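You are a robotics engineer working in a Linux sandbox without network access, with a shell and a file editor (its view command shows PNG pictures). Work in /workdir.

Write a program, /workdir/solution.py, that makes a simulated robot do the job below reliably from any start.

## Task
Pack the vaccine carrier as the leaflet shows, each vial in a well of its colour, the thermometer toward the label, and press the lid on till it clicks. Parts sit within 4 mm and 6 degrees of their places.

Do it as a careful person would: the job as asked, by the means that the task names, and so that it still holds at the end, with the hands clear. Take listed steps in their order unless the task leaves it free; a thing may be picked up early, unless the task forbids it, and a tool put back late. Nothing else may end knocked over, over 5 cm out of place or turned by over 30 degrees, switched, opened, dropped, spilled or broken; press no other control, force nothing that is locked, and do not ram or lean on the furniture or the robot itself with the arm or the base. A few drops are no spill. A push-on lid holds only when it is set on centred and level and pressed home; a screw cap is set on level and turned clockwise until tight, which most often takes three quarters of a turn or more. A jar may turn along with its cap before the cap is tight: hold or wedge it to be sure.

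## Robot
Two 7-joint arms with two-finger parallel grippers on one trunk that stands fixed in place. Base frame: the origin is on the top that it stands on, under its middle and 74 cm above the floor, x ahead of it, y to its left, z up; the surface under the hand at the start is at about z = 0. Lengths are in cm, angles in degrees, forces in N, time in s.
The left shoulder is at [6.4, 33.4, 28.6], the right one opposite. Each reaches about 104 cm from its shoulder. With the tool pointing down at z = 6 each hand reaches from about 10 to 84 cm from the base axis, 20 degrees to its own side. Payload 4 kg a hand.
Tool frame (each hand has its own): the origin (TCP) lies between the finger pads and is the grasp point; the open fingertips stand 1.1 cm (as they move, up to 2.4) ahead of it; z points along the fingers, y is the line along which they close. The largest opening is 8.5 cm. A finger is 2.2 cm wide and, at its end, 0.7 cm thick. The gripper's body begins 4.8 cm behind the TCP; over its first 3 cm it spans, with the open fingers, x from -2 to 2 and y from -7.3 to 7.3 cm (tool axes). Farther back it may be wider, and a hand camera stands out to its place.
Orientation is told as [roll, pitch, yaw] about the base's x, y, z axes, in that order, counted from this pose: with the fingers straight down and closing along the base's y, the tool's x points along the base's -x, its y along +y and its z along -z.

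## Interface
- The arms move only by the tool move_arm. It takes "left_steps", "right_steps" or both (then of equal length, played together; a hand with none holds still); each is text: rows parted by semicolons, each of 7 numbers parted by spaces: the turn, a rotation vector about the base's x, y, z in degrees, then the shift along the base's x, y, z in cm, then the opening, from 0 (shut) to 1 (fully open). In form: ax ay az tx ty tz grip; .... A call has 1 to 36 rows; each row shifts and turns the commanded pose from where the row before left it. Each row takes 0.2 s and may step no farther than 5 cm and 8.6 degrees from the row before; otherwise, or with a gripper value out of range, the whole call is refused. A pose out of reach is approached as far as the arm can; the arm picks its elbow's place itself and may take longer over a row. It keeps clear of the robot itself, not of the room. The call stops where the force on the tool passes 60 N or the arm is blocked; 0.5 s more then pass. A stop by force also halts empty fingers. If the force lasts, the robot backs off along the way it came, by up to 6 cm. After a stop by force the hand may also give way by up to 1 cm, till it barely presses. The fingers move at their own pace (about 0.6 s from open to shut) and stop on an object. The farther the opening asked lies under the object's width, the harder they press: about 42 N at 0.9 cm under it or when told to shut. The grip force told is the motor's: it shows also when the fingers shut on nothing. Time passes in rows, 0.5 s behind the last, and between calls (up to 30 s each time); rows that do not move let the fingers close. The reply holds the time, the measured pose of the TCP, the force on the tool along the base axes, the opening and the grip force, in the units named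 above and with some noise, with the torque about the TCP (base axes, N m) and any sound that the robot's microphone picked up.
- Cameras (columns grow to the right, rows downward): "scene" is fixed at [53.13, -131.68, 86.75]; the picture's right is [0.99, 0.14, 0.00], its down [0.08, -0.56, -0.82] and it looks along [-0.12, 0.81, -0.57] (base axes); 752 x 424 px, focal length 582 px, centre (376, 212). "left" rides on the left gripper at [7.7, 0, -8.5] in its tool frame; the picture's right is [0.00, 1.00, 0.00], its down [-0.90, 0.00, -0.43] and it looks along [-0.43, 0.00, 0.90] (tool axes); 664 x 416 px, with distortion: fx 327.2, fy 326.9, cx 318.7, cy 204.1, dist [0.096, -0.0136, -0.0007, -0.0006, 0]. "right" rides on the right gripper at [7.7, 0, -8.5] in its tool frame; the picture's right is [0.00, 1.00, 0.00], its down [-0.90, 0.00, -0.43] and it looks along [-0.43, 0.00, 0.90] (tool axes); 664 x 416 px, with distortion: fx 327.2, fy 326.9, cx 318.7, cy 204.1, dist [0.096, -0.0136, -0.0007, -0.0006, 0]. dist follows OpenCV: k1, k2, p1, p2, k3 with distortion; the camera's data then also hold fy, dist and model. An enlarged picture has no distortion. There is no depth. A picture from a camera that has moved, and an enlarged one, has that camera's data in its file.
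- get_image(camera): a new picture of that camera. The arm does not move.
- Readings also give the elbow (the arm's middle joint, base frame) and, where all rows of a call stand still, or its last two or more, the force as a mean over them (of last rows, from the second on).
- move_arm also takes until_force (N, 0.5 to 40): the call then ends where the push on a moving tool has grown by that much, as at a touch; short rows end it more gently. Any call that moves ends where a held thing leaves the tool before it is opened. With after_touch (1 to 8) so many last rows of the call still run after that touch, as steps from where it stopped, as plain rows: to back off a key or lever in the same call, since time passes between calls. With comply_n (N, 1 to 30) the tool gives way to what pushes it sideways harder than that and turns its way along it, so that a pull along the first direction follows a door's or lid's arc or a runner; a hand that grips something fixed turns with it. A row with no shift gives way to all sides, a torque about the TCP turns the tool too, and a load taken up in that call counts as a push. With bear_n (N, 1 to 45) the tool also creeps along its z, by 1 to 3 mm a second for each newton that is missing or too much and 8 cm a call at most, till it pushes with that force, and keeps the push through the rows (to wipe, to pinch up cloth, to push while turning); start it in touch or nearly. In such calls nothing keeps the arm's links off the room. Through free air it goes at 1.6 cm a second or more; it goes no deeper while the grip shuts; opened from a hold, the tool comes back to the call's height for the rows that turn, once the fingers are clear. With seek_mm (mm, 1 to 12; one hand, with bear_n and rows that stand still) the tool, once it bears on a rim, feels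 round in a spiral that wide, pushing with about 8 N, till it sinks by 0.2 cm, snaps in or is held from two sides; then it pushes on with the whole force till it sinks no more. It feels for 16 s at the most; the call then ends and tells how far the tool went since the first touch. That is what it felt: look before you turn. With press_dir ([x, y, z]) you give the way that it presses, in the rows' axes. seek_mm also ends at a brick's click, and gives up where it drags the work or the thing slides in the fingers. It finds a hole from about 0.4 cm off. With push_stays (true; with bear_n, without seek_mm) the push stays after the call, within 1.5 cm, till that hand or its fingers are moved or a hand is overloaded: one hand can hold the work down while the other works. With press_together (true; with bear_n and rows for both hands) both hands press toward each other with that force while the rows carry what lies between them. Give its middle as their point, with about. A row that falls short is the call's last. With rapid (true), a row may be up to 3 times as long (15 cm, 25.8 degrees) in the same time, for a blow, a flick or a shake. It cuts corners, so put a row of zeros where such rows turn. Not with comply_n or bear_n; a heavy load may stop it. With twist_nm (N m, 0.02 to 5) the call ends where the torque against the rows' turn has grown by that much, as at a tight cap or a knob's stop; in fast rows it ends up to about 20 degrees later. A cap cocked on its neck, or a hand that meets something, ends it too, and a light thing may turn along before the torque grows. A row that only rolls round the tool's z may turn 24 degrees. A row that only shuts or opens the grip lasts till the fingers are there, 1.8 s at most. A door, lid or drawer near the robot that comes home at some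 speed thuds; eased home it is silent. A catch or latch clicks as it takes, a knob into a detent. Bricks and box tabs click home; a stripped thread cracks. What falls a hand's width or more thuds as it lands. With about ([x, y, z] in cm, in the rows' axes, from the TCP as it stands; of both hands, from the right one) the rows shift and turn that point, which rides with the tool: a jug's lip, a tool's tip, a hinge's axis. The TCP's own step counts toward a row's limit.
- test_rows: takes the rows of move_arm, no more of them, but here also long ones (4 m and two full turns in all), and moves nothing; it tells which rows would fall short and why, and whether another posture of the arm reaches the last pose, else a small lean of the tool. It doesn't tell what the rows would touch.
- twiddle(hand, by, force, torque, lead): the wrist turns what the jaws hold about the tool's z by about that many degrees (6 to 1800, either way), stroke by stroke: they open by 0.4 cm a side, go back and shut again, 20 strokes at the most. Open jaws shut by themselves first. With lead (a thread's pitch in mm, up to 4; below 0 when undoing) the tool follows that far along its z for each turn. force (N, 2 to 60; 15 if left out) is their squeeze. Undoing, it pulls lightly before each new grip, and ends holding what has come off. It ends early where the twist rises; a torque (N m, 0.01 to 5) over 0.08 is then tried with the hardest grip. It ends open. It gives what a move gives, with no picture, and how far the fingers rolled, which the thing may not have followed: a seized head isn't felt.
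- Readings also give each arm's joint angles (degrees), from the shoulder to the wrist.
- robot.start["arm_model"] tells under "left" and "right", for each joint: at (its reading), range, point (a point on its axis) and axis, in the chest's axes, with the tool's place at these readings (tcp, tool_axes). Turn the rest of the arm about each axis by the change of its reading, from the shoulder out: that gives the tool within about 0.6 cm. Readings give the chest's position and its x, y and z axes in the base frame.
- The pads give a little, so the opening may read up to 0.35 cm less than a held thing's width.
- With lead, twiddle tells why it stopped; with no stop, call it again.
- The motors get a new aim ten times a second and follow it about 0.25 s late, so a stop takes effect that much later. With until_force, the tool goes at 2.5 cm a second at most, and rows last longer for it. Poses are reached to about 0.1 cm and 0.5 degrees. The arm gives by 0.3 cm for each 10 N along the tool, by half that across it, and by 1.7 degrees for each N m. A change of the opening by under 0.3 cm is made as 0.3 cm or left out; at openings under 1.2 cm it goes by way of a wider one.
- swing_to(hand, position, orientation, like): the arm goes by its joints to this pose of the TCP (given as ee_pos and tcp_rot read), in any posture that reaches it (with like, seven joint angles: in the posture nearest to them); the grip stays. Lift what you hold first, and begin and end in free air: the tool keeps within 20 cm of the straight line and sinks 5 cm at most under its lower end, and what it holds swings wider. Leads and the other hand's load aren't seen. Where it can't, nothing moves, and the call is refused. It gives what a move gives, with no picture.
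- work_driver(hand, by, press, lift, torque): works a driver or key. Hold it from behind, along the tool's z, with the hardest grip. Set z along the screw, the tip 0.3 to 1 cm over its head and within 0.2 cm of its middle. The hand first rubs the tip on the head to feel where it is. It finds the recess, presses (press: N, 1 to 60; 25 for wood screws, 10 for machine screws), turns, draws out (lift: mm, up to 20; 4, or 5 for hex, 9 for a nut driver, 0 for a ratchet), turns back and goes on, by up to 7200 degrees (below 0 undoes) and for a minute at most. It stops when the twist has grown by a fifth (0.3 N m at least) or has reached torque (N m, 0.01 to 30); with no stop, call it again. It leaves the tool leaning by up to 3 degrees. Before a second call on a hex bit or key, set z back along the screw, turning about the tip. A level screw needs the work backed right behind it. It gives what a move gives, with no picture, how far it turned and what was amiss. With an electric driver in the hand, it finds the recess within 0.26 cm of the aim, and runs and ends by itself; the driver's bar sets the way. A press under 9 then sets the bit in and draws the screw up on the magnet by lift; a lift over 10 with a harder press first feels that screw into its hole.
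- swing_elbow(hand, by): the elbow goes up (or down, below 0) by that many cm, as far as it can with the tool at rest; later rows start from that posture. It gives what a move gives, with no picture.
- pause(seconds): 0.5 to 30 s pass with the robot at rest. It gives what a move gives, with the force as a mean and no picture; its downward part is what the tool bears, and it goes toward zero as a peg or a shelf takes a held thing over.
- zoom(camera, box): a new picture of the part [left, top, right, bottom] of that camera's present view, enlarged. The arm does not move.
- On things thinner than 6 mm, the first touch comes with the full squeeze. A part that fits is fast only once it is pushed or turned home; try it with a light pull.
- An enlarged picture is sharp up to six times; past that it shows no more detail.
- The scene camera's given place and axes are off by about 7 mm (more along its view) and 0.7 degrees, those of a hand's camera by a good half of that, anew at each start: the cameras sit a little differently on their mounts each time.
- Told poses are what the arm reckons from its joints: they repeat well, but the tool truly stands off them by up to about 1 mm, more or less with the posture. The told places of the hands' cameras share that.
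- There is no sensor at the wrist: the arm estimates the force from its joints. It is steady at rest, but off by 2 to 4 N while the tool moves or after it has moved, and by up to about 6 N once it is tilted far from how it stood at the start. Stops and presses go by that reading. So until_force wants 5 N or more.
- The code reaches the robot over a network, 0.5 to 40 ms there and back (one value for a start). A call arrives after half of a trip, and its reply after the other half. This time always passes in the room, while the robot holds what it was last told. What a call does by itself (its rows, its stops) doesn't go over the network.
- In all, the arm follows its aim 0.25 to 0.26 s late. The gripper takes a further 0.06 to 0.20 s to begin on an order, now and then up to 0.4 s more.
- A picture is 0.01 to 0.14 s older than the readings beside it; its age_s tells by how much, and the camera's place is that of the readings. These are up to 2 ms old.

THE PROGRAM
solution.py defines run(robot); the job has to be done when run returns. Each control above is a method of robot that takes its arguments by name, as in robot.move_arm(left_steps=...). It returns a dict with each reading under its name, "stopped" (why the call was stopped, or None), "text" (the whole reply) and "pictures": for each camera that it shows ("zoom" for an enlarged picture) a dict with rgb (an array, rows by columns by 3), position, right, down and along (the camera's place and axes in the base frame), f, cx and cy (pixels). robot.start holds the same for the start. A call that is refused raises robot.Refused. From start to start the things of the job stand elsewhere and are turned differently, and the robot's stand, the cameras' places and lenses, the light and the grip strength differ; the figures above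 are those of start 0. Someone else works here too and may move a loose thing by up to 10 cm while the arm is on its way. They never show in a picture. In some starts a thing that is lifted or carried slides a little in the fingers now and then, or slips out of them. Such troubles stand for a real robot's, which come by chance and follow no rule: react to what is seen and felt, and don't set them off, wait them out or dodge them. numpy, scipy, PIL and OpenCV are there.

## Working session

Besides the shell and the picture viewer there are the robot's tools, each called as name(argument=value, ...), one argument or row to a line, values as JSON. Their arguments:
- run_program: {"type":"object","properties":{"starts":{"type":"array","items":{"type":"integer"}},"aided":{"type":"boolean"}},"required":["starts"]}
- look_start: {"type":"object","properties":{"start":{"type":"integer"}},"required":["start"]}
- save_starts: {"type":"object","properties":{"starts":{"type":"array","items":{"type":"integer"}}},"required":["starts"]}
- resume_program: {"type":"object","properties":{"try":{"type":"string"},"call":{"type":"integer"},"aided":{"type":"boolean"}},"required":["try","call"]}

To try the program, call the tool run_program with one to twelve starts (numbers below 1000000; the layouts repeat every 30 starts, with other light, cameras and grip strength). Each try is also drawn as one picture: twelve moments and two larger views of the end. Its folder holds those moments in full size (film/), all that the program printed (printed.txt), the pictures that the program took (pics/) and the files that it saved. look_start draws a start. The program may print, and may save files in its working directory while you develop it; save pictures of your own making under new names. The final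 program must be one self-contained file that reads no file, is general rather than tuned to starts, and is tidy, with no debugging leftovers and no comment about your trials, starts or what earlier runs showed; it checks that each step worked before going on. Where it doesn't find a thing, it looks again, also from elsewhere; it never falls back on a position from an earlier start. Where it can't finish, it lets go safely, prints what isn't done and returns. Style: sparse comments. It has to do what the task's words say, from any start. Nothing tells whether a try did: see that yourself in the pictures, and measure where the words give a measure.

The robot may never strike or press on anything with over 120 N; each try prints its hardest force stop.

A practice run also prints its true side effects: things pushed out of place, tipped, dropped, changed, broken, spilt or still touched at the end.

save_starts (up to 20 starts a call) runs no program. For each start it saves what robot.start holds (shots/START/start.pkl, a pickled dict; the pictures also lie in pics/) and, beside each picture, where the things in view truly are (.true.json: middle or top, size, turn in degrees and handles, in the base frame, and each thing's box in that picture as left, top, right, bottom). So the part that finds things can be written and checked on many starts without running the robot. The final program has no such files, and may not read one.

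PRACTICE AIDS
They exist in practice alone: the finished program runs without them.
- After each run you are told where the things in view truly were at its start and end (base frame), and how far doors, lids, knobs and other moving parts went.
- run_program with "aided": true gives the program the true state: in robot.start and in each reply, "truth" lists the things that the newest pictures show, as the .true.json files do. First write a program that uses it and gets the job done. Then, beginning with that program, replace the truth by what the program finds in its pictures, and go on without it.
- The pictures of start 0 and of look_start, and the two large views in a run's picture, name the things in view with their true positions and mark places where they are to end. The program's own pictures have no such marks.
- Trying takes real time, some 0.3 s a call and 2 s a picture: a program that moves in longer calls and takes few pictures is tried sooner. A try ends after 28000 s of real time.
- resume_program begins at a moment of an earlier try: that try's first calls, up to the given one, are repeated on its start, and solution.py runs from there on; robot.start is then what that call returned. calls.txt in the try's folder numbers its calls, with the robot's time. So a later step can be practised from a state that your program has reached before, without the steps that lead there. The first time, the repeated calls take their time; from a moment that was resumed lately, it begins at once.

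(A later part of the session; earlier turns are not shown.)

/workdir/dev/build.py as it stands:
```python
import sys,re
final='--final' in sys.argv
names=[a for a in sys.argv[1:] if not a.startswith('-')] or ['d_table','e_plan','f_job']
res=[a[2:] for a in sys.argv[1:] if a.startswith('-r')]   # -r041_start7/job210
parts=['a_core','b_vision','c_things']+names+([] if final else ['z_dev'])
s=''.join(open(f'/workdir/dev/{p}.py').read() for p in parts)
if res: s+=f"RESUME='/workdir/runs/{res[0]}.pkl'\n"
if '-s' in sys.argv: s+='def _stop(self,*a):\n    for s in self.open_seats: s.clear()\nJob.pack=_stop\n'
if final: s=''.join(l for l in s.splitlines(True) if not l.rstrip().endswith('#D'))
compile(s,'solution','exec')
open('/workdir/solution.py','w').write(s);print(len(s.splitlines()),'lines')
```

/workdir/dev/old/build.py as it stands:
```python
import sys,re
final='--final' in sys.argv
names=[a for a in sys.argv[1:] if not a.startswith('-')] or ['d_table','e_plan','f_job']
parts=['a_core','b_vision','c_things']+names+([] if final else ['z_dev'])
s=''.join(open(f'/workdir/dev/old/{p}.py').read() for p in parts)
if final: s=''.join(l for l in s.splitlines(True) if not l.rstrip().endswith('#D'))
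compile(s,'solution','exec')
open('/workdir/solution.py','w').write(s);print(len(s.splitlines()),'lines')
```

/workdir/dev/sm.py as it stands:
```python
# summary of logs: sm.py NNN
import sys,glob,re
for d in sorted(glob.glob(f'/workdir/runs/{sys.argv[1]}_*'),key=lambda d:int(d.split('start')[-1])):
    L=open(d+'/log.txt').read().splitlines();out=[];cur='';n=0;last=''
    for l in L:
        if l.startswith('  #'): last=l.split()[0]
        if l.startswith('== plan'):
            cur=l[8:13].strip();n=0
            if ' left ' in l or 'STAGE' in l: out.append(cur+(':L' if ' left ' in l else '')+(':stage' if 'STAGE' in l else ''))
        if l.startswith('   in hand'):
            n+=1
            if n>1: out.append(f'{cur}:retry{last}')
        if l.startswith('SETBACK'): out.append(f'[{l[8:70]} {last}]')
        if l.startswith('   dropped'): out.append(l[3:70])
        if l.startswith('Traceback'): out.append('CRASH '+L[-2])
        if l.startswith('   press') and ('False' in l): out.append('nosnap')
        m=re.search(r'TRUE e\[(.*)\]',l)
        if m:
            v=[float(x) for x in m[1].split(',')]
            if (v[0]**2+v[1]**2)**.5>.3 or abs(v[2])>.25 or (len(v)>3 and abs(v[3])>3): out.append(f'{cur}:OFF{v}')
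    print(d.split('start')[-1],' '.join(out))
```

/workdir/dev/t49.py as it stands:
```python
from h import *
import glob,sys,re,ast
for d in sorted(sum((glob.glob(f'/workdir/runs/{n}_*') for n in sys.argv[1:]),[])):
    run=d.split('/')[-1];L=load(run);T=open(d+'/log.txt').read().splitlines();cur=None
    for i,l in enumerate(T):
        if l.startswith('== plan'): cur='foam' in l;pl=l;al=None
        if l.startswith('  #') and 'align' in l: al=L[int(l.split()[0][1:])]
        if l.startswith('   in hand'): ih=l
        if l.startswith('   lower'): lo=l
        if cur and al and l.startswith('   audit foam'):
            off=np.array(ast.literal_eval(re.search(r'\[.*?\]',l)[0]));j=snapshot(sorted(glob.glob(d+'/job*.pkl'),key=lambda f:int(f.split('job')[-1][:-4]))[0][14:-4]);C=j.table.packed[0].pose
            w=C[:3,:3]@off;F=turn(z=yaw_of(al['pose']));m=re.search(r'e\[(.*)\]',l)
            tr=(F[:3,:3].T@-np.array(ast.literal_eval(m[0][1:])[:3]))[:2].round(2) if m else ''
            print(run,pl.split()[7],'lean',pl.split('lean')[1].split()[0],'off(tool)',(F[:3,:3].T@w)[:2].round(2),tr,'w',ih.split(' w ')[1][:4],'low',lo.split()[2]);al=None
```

```bash
cd /workdir/dev; sed -i 's/w=C\[:3,:3\]@off;/w=C[:3,:2]@off[:2];/; s/print(run,pl.split()\[7\]/print(run,"left" in pl/' t49.py; python3 t49.py 050 046 | cut -c1-110
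```

```text
046_start30 False lean -33 off(tool) [0.   0.19] [-0.03  0.19] w 1.41 low 0.19
046_start32 False lean 12 off(tool) [0.15 0.26] [-0.16  0.05] w 1.35 low 0.19
046_start32 False lean 12 off(tool) [0.21 0.07] [-0.03  0.18] w 1.35 low 0.22
046_start32 False lean 12 off(tool) [-0.15  0.28] [-0.32  0.05] w 1.35 low 0.28
046_start34 False lean 12 off(tool) [-0.93  0.01] [-0.69 -0.07] w 1.37 low 0.25
046_start36 True lean 12 off(tool) [-0.31  0.44] [-0.08  0.28] w 1.36 low 0.15
046_start36 False lean 12 off(tool) [ 0.11 -0.02] [-0.28 -0.06] w 1.36 low 0.17
046_start39 False lean 12 off(tool) [-0.04  0.01] [0.11 0.  ] w 1.37 low 0.2
046_start39 False lean 12 off(tool) [-0.19  0.  ] [-0.2  -0.01] w 1.4  low 0.2
046_start41 False lean 12 off(tool) [-0.45  0.11] [-0.43 -0.06] w 1.36 low 0.26
046_start41 False lean 12 off(tool) [0.23 0.27] [0.21 0.17] w 1.4  low 0.29
046_start42 False lean 12 off(tool) [0.09 0.1 ] [-0.11 -0.14] w 1.41 low 0.17
046_start42 False lean 12 off(tool) [0.05 0.18] [-0.12  0.28] w 1.44 low 0.23
046_start48 False lean -22 off(tool) [-0.04  0.02] [-0.14 -0.05] w 1.34 low 0.27
046_start50 False lean 12 off(tool) [-0.14  0.04] [-0.26 -0.02] w 1.36 low 0.26
046_start50 False lean 12 off(tool) [0.52 0.08] [ 0.3  -0.03] w 1.36 low 0.25
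046_start50 False lean 12 off(tool) [0.06 0.13] [-0.04  0.16] w 1.32 low 0.23
046_start52 False lean 12 off(tool) [0.03 0.07] [-0.06 -0.01] w 1.33 low 0.18
046_start53 False lean 12 off(tool) [0.02 0.12] [-0.03  0.22] w 1.34 low 0.23
050_start61 False lean 15 off(tool) [ 0.07 -0.03]  w 1.35 low 0.18
050_start63 True lean 15 off(tool) [ 0.06 -0.15]  w 1.32 low 0.17
050_start66 True lean 15 off(tool) [-0.04 -0.26]  w 1.36 low 0.2
050_start68 False lean 15 off(tool) [-0.11 -0.03]  w 1.4  low 0.26
050_start70 False lean 15 off(tool) [0.04 0.02]  w 1.36 low 0.25
050_start73 False lean 15 off(tool) [ 0.16 -0.06]  w 1.37 low 0.25
050_start75 False lean 15 off(tool) [ 0.23 -0.18]  w 1.36 low 0.48
050_start77 True lean 15 off(tool) [ 0.26 -0.05]  w 1.4  low 0.25
050_start79 False lean 15 off(tool) [-0.1  -0.34]  w 1.41 low 0.22
050_start79 False lean 15 off(tool) [-0.14 -0.02]  w 1.41 low 0.23
050_start83 False lean 15 off(tool) [-0.1   0.02]  w 1.37 low 0.29
050_start85 False lean 15 off(tool) [ 0.02 -0.16]  w 1.4  low 0.2
050_start88 False lean 15 off(tool) [ 0.06 -0.21]  w 1.36 low 0.18
```

```bash
cd /workdir/runs; grep -l "Giving up" 04[2-6]_*/printed.txt; ls -d 043* 044* 045*; cd ../dev; python3 sm.py 042 | cut -c1-400; python3 build.py --final; python3 -m pyflakes ../solution.py; python3 -m pycodestyle --version; awk 'length>130' ../solution.py | wc -l;  awk 'length>120' ../solution.py | wc -l; python3 build.py
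```

```text
042_start15/printed.txt
043_start15/printed.txt
045_start5/printed.txt
046_start34/printed.txt
046_start35/printed.txt
043_start15
044_start15
045_start5
1 
3 foam:L
7 dilue:stage [the right arm was stopped: fell short #54] dilue:stage
8 ice p:OFF[-9.59, -0.16, -0.04, -90.0] ice p:OFF[0.02, 9.58, -0.04, -90.0] [the vial insert is not where it was #34]
10 ice p:retry#32 [the right arm was stopped: fell short #38]
13 [no foam pad is to be seen #78]
14 dilue:OFF[-0.27, 0.26, 0.0] [the carrier is not where it was #56] [the right arm was stopped: fell short #79]
15 [the right arm was stopped: fell short #13] [the right arm was stopped: fell short #23] [a toppled ice pack had to be righted first #52] [the right arm was stopped: fell short #65] [the toppled ice pack is boxed in #78] [the toppled ice pack is boxed in #94] [the toppled ice pack is boxed in #110] [the toppled ice pack is boxed in #126] [the toppled ice pack is boxed in #139] [the toppled ice p
17 dropped at [30.19, -9.68, 16.15] 0.0 24.2 [the ice pack slipped out of the fingers #16] [the thermometer does not sit in its place #70] foam:L dropped at [24.98, -34.28, 24.01] 1.2 0.0 [the foam pad slipped out of the fingers #87] foam:L
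19 ice p:OFF[-0.25, -0.18, -0.04, 0.3] dilue:L foam:OFF[-0.74, 0.69, -0.2, -0.8] [the foam pad does not sit in its place #72] foam:OFF[-0.78, 0.69, -0.2, -0.8] foam:OFF[0.44, -0.5, 0.1, 0.3] [the foam pad does not sit in its place #89] foam:OFF[0.38, -0.48, 0.1, 0.2] [no foam pad is to be seen #109] foam:OFF[0.39, -0.49, 0.1, 0.1] [the foam pad does not sit in its place #133] [the foam pad is not 
21 ice p:OFF[0.37, -0.09, -0.04, -0.6] foam:L
24 vial:retry#37 vacci:L [the thermometer does not sit in its place #68] [the foam pad does not sit in its place #82]
1700 lines
19
56
1789 lines
python3.13: No module named pyflakes
python3.13: No module named pycodestyle
```

```bash
cd /workdir/dev; grep -n '.\{121,\}' a_core.py b_vision.py c_things.py d_table.py e_plan.py f_job.py | grep -v '#D$' | awk '{print length($0) ": " $0}' | cut -c1-215
```

```text
138: a_core.py:116:        around, up = np.meshgrid(np.radians(np.arange(5, 360, 10)), np.radians([-89, -65, -45, -25, -1, 1, 25, 45, 65, 89]))
142: a_core.py:120:        return carry(self.pose, core + flat * (self.corner - self.edge * (1 - np.cos(up))) + self.edge * np.sin(up) * [0, 0, 1])
145: a_core.py:264:        lift = np.degrees(np.arccos(d[2] / span) - np.arccos((span ** 2 + UPPER_ARM ** 2 - FOREARM ** 2) / (2 * UPPER_ARM * span)))
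146: a_core.py:361:        return shift(*(self.shoulder * [1, 1, 0] + radius * turn(z=bearing)[:3, 0] + [0, 0, height + WRIST] + WRIST * T[:3, 2])) @ T
140: b_vision.py:14:        'ice': ramp(-red, 0.04, 0.15) * ramp(blue, -0.1, -0.03) * ramp(-blue, -0.36, -0.24) * ramp(tone[..., 2], -1.2, -0.9),
140: b_vision.py:79:            shown &= hits(solids, self.eye, unit(points - self.eye)).min(0) > np.linalg.norm(points - self.eye, axis=1) - 0.6
137: b_vision.py:162:    points = carry(patch, [[x * half[0], y * half[1], 0] for x, y in itertools.product(np.linspace(-1, 1, 9), repeat=2)])
148: b_vision.py:232:        rows = np.vstack([np.hstack([leverage(e, pose @ shift(*x[:3])), -leverage(e, view.pose)]) for e, view in zip(edges, views)])
137: b_vision.py:263:    scores = np.array([sum(cv2.filter2D(plan, -1, stencil(s.moved(turn(z=yaw)), size)) for s, plan in zip(shapes, plans))
143: b_vision.py:281:        pairs = [(m.queryIdx, m.trainIdx) for m, n in matcher.knnMatch(marks_p, marks_q, k=2) if m.distance < 0.8 * n.distance]
140: b_vision.py:287:            points.append((p + depth[:, None] * u)[(np.abs(across @ (q - p)) < 0.25 * sine) & (sine > 0.12) & (depth > 10)])
140: c_things.py:17:PACK = [block(10.5, 2.82, 0, 9.53, corner=0.53, edge=0.53, colour='ice'), cylinder(0.84, 9.58, 9.6, colour='ice', hole=True)]
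139: c_things.py:18:INSERT = [*(cylinder(1.52, 0.35, 2.15, x, y, colour='red' if x < 0 else 'green') for x in (-2.7, 2.7) for y in (-2.7, 2.7)),
160: c_things.py:30:RACK = [block(24.6, 9.2, 0, 2.4), *(block(0.3, 8.2, 2.5, 2.6, slot + side, colour='light') for slot in (-9, -3, 3, 9) for side in (-1.75, 1.75))]
136: c_things.py:71:    return [Grip(height + 1.1 * np.sin(np.radians(abs(a))) + 0.8 * np.cos(np.radians(a)) - 0.8, a, aside) for a in leans]
155: c_things.py:79:PACK_MARKS = [('ice', shift(z=4.77) @ turn(y=a) @ shift(z=5.25 if a % 180 else 4.8), (0.4, 0.4), 1 if a else -1) for a in (0, 90, 180, 270)]
158: c_things.py:80:SCALE_MARKS = [('yellow', shift(z=z) @ turn(x=a) @ shift(z=0.62), (0.8, 0.05), sign) for z, sign in ((0.45, 1), (6.35, -1)) for a in (90, -90)]
154: c_things.py:87:foam = Kind('foam pad', FOAM, 1, 90, 1.8, 90, leaning(2.6, (15, 24, 33, 0, -12, -22, -33)), [(0, 12.5), (0, 3.2)], shut_to=1.2, choosy=0.6)
156: d_table.py:11:    places = likely_places(shapes, views, at_height(around, 0)[:3, 3], SURROUNDINGS, range(0, period, 15 if period <= 15 else 10), 40, solids)
155: d_table.py:12:    return [T @ rest for T in places if spread(T, around) < SURROUNDINGS and clearance(carry(T @ rest, kind.skin), solids, 0) > -1.5][:count]
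145: d_table.py:29:    return sorted(views, key=lambda view: np.linalg.norm(view.eye - pose[:3, 3]) + 100 * ~view.shows(pose[None, :3, 3])[0])[:count]
141: d_table.py:40:            starts += [T, *(middle @ shift(z=lean / 25) @ turn(z=way) @ turn(x=lean) @ inv(middle) @ T for way, lean in leans)]
140: d_table.py:50:        shares = [(painted(colour, best.pose @ patch, half, views, others), sign) for colour, patch, half, sign in kind.marks]
136: d_table.py:55:    return max((Thing(kind, pose @ pivot @ turn(y=a) @ inv(pivot)).fit(views, solids, TUMBLED) for a in turns), key=merit)
149: d_table.py:86:    """The landmarks on the one steep plane that rises above the things, a block behind them, and one for the wall that it may hide."""
145: d_table.py:106:    return face, [block(foot - head, 46, -3, 0, (foot + head) / 2, middle).moved(frame), block(40, 240, -40, 60, -22).moved(back)]
136: d_table.py:119:        return self.fixtures + self.leaflet + [s for t in self.packed + self.loose if t not in without for s in t.solids]
138: d_table.py:136:        best = fit(shapes, pose, views, (1, 1, 0, 0, 0, 5), self.solids(*self.packed) + list(in_hand), reaches=REACHES[1:])
137: d_table.py:148:                self.move_carrier(min((best.pose @ turn(z=a) for a in range(0, 360, 90)), key=lambda P: apart(P, old)[1]))
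138: d_table.py:183:            solids = [replace(s, half=np.subtract(s.half, (0, 3.5, 0))) if s in self.leaflet else s for s in self.solids()]
155: d_table.py:200:        racks = [RACK[0].moved(T) for T in likely_places(RACK, views, self.holder(carrier).pose[:3, 3], SURROUNDINGS, range(0, 180, 4), 12)]
137: e_plan.py:53:            failures = {arm: sum(np.less(apart(T, failed), (2, 20)).all() for failed in arm.failed_grasps) for arm in eases}
150: e_plan.py:54:            return [(arm, span + room, merit - cost - 3.0 * failures[arm] + 3.0 * (arm.side == 'right')) for arm, merit in eases.items()]
141: e_plan.py:65:            for seat, (facing, G) in itertools.product([s for s in seats if s.kind is kind and not grip.width], grasps.items()):
143: e_plan.py:66:                eases = ease(table, arms, shift(z=grip.short) @ table.place_of(seat) @ G, kind.width, table.solids(*things), SNUG)
139: e_plan.py:67:                puts += [(seat, facing, arm, 0.5 * (merit - grip.short) - kind.choosy * rank) for arm, merit in eases.items()]
140: e_plan.py:94:    spots = [spot for spot in grid if not table.overreach(spot[None, :3, 3], 0.0) and clearance(spot[None, :3, 3], solids) > 2]
149: e_plan.py:136:        if arm.slack(T) > 4 and clearance(hand, table.solids()) > 3 and (clearance(hand, table.wall) > 0 or not table.overreach(hand)):
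137: e_plan.py:163:    rows, *columns = np.transpose([(0, 0, 3, 0, 0), (2, 0, 3, 0.9, 0.27), (5, 0, 12.2, 0.9, 0.27), (7, 7, 12.2, 0.9, 0.77),
140: e_plan.py:195:        return -np.inf if max(abs(i), abs(j)) > 78 or outside[i + 96, j + 96] else field[rims[k][0] + i, rims[k][1] + j].min()
142: e_plan.py:212:                    heapq.heappush(queue, (cost + (np.hypot(i, j) + 2 * abs(k)) * (1 + 4 * np.exp(-room(*after))), after, node))
136: e_plan.py:223:        G = shift(z=height + 1.1 * abs(np.sin(np.radians(lean)))) @ tool(facing, lean) @ shift(z=-tip_depth(FULL_OPENING))
145: e_plan.py:224:        stretch = list(itertools.takewhile(lambda P: all(fits(arm, T) for T in (P @ G, shift(z=8) @ P @ G, entry(P @ G))), places))
159: e_plan.py:238:                 if room > margin and (raiser(arms, place, obstacles, margin) if flat else clearance(carry(place, FOOTPRINT), beneath) > margin))
155: f_job.py:105:        return self.views_from([arm.polar(bearing + turned, 28, 40, 180, outward - abs(turned) / 2) for bearing, outward in SWEEPS[arm.side]])
138: f_job.py:128:        best = max((fit(CARRIER, T, views, STANDING, reaches=(2.0, *REACHES)) for T in places), key=lambda f: f.agreed.sum())
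140: f_job.py:133:            reds = [max(painted('red', side @ LABEL, (6, 2), views, table.solids(), facing=0.12), default=0) for side in sides]
139: f_job.py:169:            gone = [t for t in before if t.kind in missing and all(spread(t.pose, other.pose) > 1.5 for other in table.loose)]
138: f_job.py:234:        self.must(arm.settle(backed(grasp, rise)) or arm.line(grasp, step=0.5, until_force=8) or arm.settle(grasp, gap=0.08))
157: f_job.py:251:        return [replace(s, pose=shift(*-loss * s.pose[:3, 3]) @ s.pose, half=s.half * (1 - loss @ np.abs(s.pose[:3, :3]))) for s in kind.shapes]
142: f_job.py:256:        doubt = {lid: (0, 0.5, 0, 0, 0, 5), foam: (0.2, 0.03, 0, 0, 0, 1)}.get(kind, (0.5, 0.5, 0, 0, 0, 5 * (kind.period > 15)))
134: f_job.py:257:        best = fit(self.gripped_shapes(kind, inv(plan.grasp)), thing.pose, [arm.look()], doubt, self.table.solids(thing),
134: f_job.py:273:        best = fit(shapes, arm.pose @ self.in_hand, [view], np.multiply(free, doubt), table.solids(), frame, REACHES[1:])
153: f_job.py:275:            wider = fit(shapes, arm.pose @ self.in_hand, [view], np.multiply(free, (0.6, 0.3, 1.5, 2, 10, 2 * spin)), table.solids(), frame)
138: f_job.py:405:        others = sorted((t for t in self.table.loose if t.on_table), key=lambda other: clearance(skin, other.solids, 30))[:3]
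142: f_job.py:448:            raise Setback(f'the {things[0].kind.name} cannot be reached' if things else f'no {seats[0].kind.name} is to be seen')
```

```bash
cd /workdir/runs; for s in 17 24; do grep -n -B22 "SETBACK the thermometer" 042_start$s/log.txt | grep -v "^[0-9]*-  #" | cut -c1-170; echo; done
```

```text
195-   wells [-0.02, 0.05] 0.57 0.69 [39.0]
196-   lower 6 -0.0 [-0.03, -0.01] [-0.4, -0.2, 1.3] w 2.41
198-   carrier [0.0, 0.07] 0.09 0.77 [559.0]
199-   audit diluent vial [1.0] TRUE e[-0.03,0.09,0.0]
200--- snapshot 301
201-== plan thermometer [23.72, 17.12, 0.19] right 5.67 0 lean 0 0.0 tilt 0.0 
203-   sight 0.13 3.85 0.86 [37.0] e[-0.08,-0.01,0.19,-0.1]
205-   sight 0.03 0.55 1.0 [61.0] e[-0.05,-0.02,0.19,0.5]
206-   grip 1.2 33.7
208-   gripped [-0.02, -0.0, -0.0] 1.0 [42.0] e[-0.03,0.07,0.19,0.6]
210-   in hand [-0.04, -0.01, 0.04] [0.03, 0.09, -0.01] 0.98 [42.0] w 1.2 e[-0.0,0.06,0.18,0.1]
211-   carrier [0.09, -0.04] -0.04 0.65 [450.0]
212-   wells [0.05, -0.03] -0.23 0.61 [115.0]
213-   lower 6 0.19 [-0.03, -0.05] [-2.5, -0.1, 2.1] w 1.2
215-   carrier [-0.03, 0.03] -0.0 0.73 [515.0]
216-   audit thermometer [-0.12, -0.04] -0.43 0.48 [23.0] TRUE e[0.0,0.1,0.0,-0.4]
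217:SETBACK the thermometer does not sit in its place

184-   lower 6 0.85 [0.04, 0.01] [1.9, 1.6, 0.4] w 2.12
186-   carrier [-0.05, -0.08] 0.29 0.82 [582.0]
187-   audit vaccine vial [1.0] TRUE e[-0.04,-0.07,0.0]
188--- snapshot 300
189-== plan thermometer [28.02, 4.02, 0.08] right 5.0 0 lean -12 0.0 tilt 0.0 
191-   sight 0.09 0.31 1.0 [36.0] e[0.05,0.03,0.08,0.2]
193-   sight 0.07 0.1 0.97 [63.0] e[-0.01,0.07,0.08,0.1]
194-   grip 1.2 19.4
196-   gripped [-0.06, -0.05, 0.01] 0.89 [47.0] e[-0.07,0.12,0.08,-0.7]
198-   in hand [-0.07, 0.01, 0.06] [0.07, 0.62, 0.0] 0.94 [50.0] w 1.2 e[0.06,0.1,0.07,-0.5]
199-   carrier [-0.04, 0.08] -0.12 0.7 [417.0]
200-   wells [0.01, 0.0] 0.42 0.55 [106.0]
201-   lower 6 1.8 [0.06, 0.04] [0.0, 0.1, 0.3] w 1.2
202-   lower 9 0.14 [-0.04, -0.06] [1.2, -0.1, 2.1] w 1.2
204-   carrier [0.14, -0.08] -0.13 0.76 [517.0]
205-   audit thermometer [-0.24, -0.17] -7.08 0.36 [22.0] TRUE e[0.2,0.07,0.0,-1.1]
206:SETBACK the thermometer does not sit in its place
```

```bash
cd /workdir/runs; grep -h "audit thermometer" 04[67]_*/log.txt 050_*/log.txt | cut -c22-110; grep -h "audit vial insert" 04[6]_*/log.txt 050_*/log.txt | cut -c22-100 | sed 's/\[0.0, 0.0, //; s/\[-0.0, -0.0, //' | awk '{printf "%s %s %s %s; ", $1,$2,$4,$5}'
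```

```text
[1.0] TRUE e[0.09,0.02,0.0,0.4]
[1.0] TRUE e[0.02,0.05,0.0,0.0]
[1.0] TRUE e[0.17,-0.05,0.0,-0.0]
[1.0] TRUE e[-0.19,0.16,0.0,0.3]
[1.0] TRUE e[-0.02,0.21,0.0,-0.8]
[1.0] TRUE e[0.13,-0.08,0.0,-1.2]
[1.0] TRUE e[0.01,0.1,0.0,-0.6]
[1.0] TRUE e[0.1,-0.08,0.0,0.5]
[1.0] TRUE e[0.11,-0.11,0.0,-0.5]
[1.0] TRUE e[-0.09,-0.11,0.0,0.2]
[1.0] TRUE e[-0.08,-0.04,0.0,0.4]
[1.0] TRUE e[-0.03,-0.01,0.0,-1.6]
[1.0] TRUE 
[1.0] TRUE 
[1.0] TRUE 
[1.0] TRUE 
[1.0] TRUE 
[1.0] TRUE 
[1.0] TRUE 
[1.0] TRUE 
[1.0] TRUE 
[1.0] TRUE 
[1.0] TRUE 
[1.0] TRUE 
[0.01, -0.04, [-0.0, 0.0,; [-0.04, 0.06, 0.1] 0.89; [0.04, -0.03, -0.08] 0.97; [-0.0, 0.01, 0.61] 0.92; [0.05, 0.04, [0.0, -0.0,; [0.13, 0.03, -0.27] 0.97; [0.07, -0.02, [-0.0, 0.0,; [-0.09, 0.12, [-0.0, 0.0,; [0.07, 0.11, -0.41] 0.87; [0.01, 0.1, -0.14] 0.95; [-0.0, 0.05, [-0.0, 0.0,; [-0.1, 0.04, [0.0, -0.0,; [-0.05, -0.02, [-0.0, 0.0,; [-0.01, -0.05, [-0.0, 0.0,; [-0.02, -0.03, 0.47] 0.95; [-0.0, -0.03, [-0.0, 0.0,; [-0.07, -0.04, [0.0, -0.0,; [0.03, -0.02, [-0.0, 0.0,; [-0.03, 0.14, [0.0, -0.0,; [0.02, -0.02, -0.14] 0.94; [-0.05, 0.07, [-0.0, 0.0,; [-0.06, -0.02, [-0.0, 0.0,; [-0.01, 0.05, [-0.0, 0.0,; 
```

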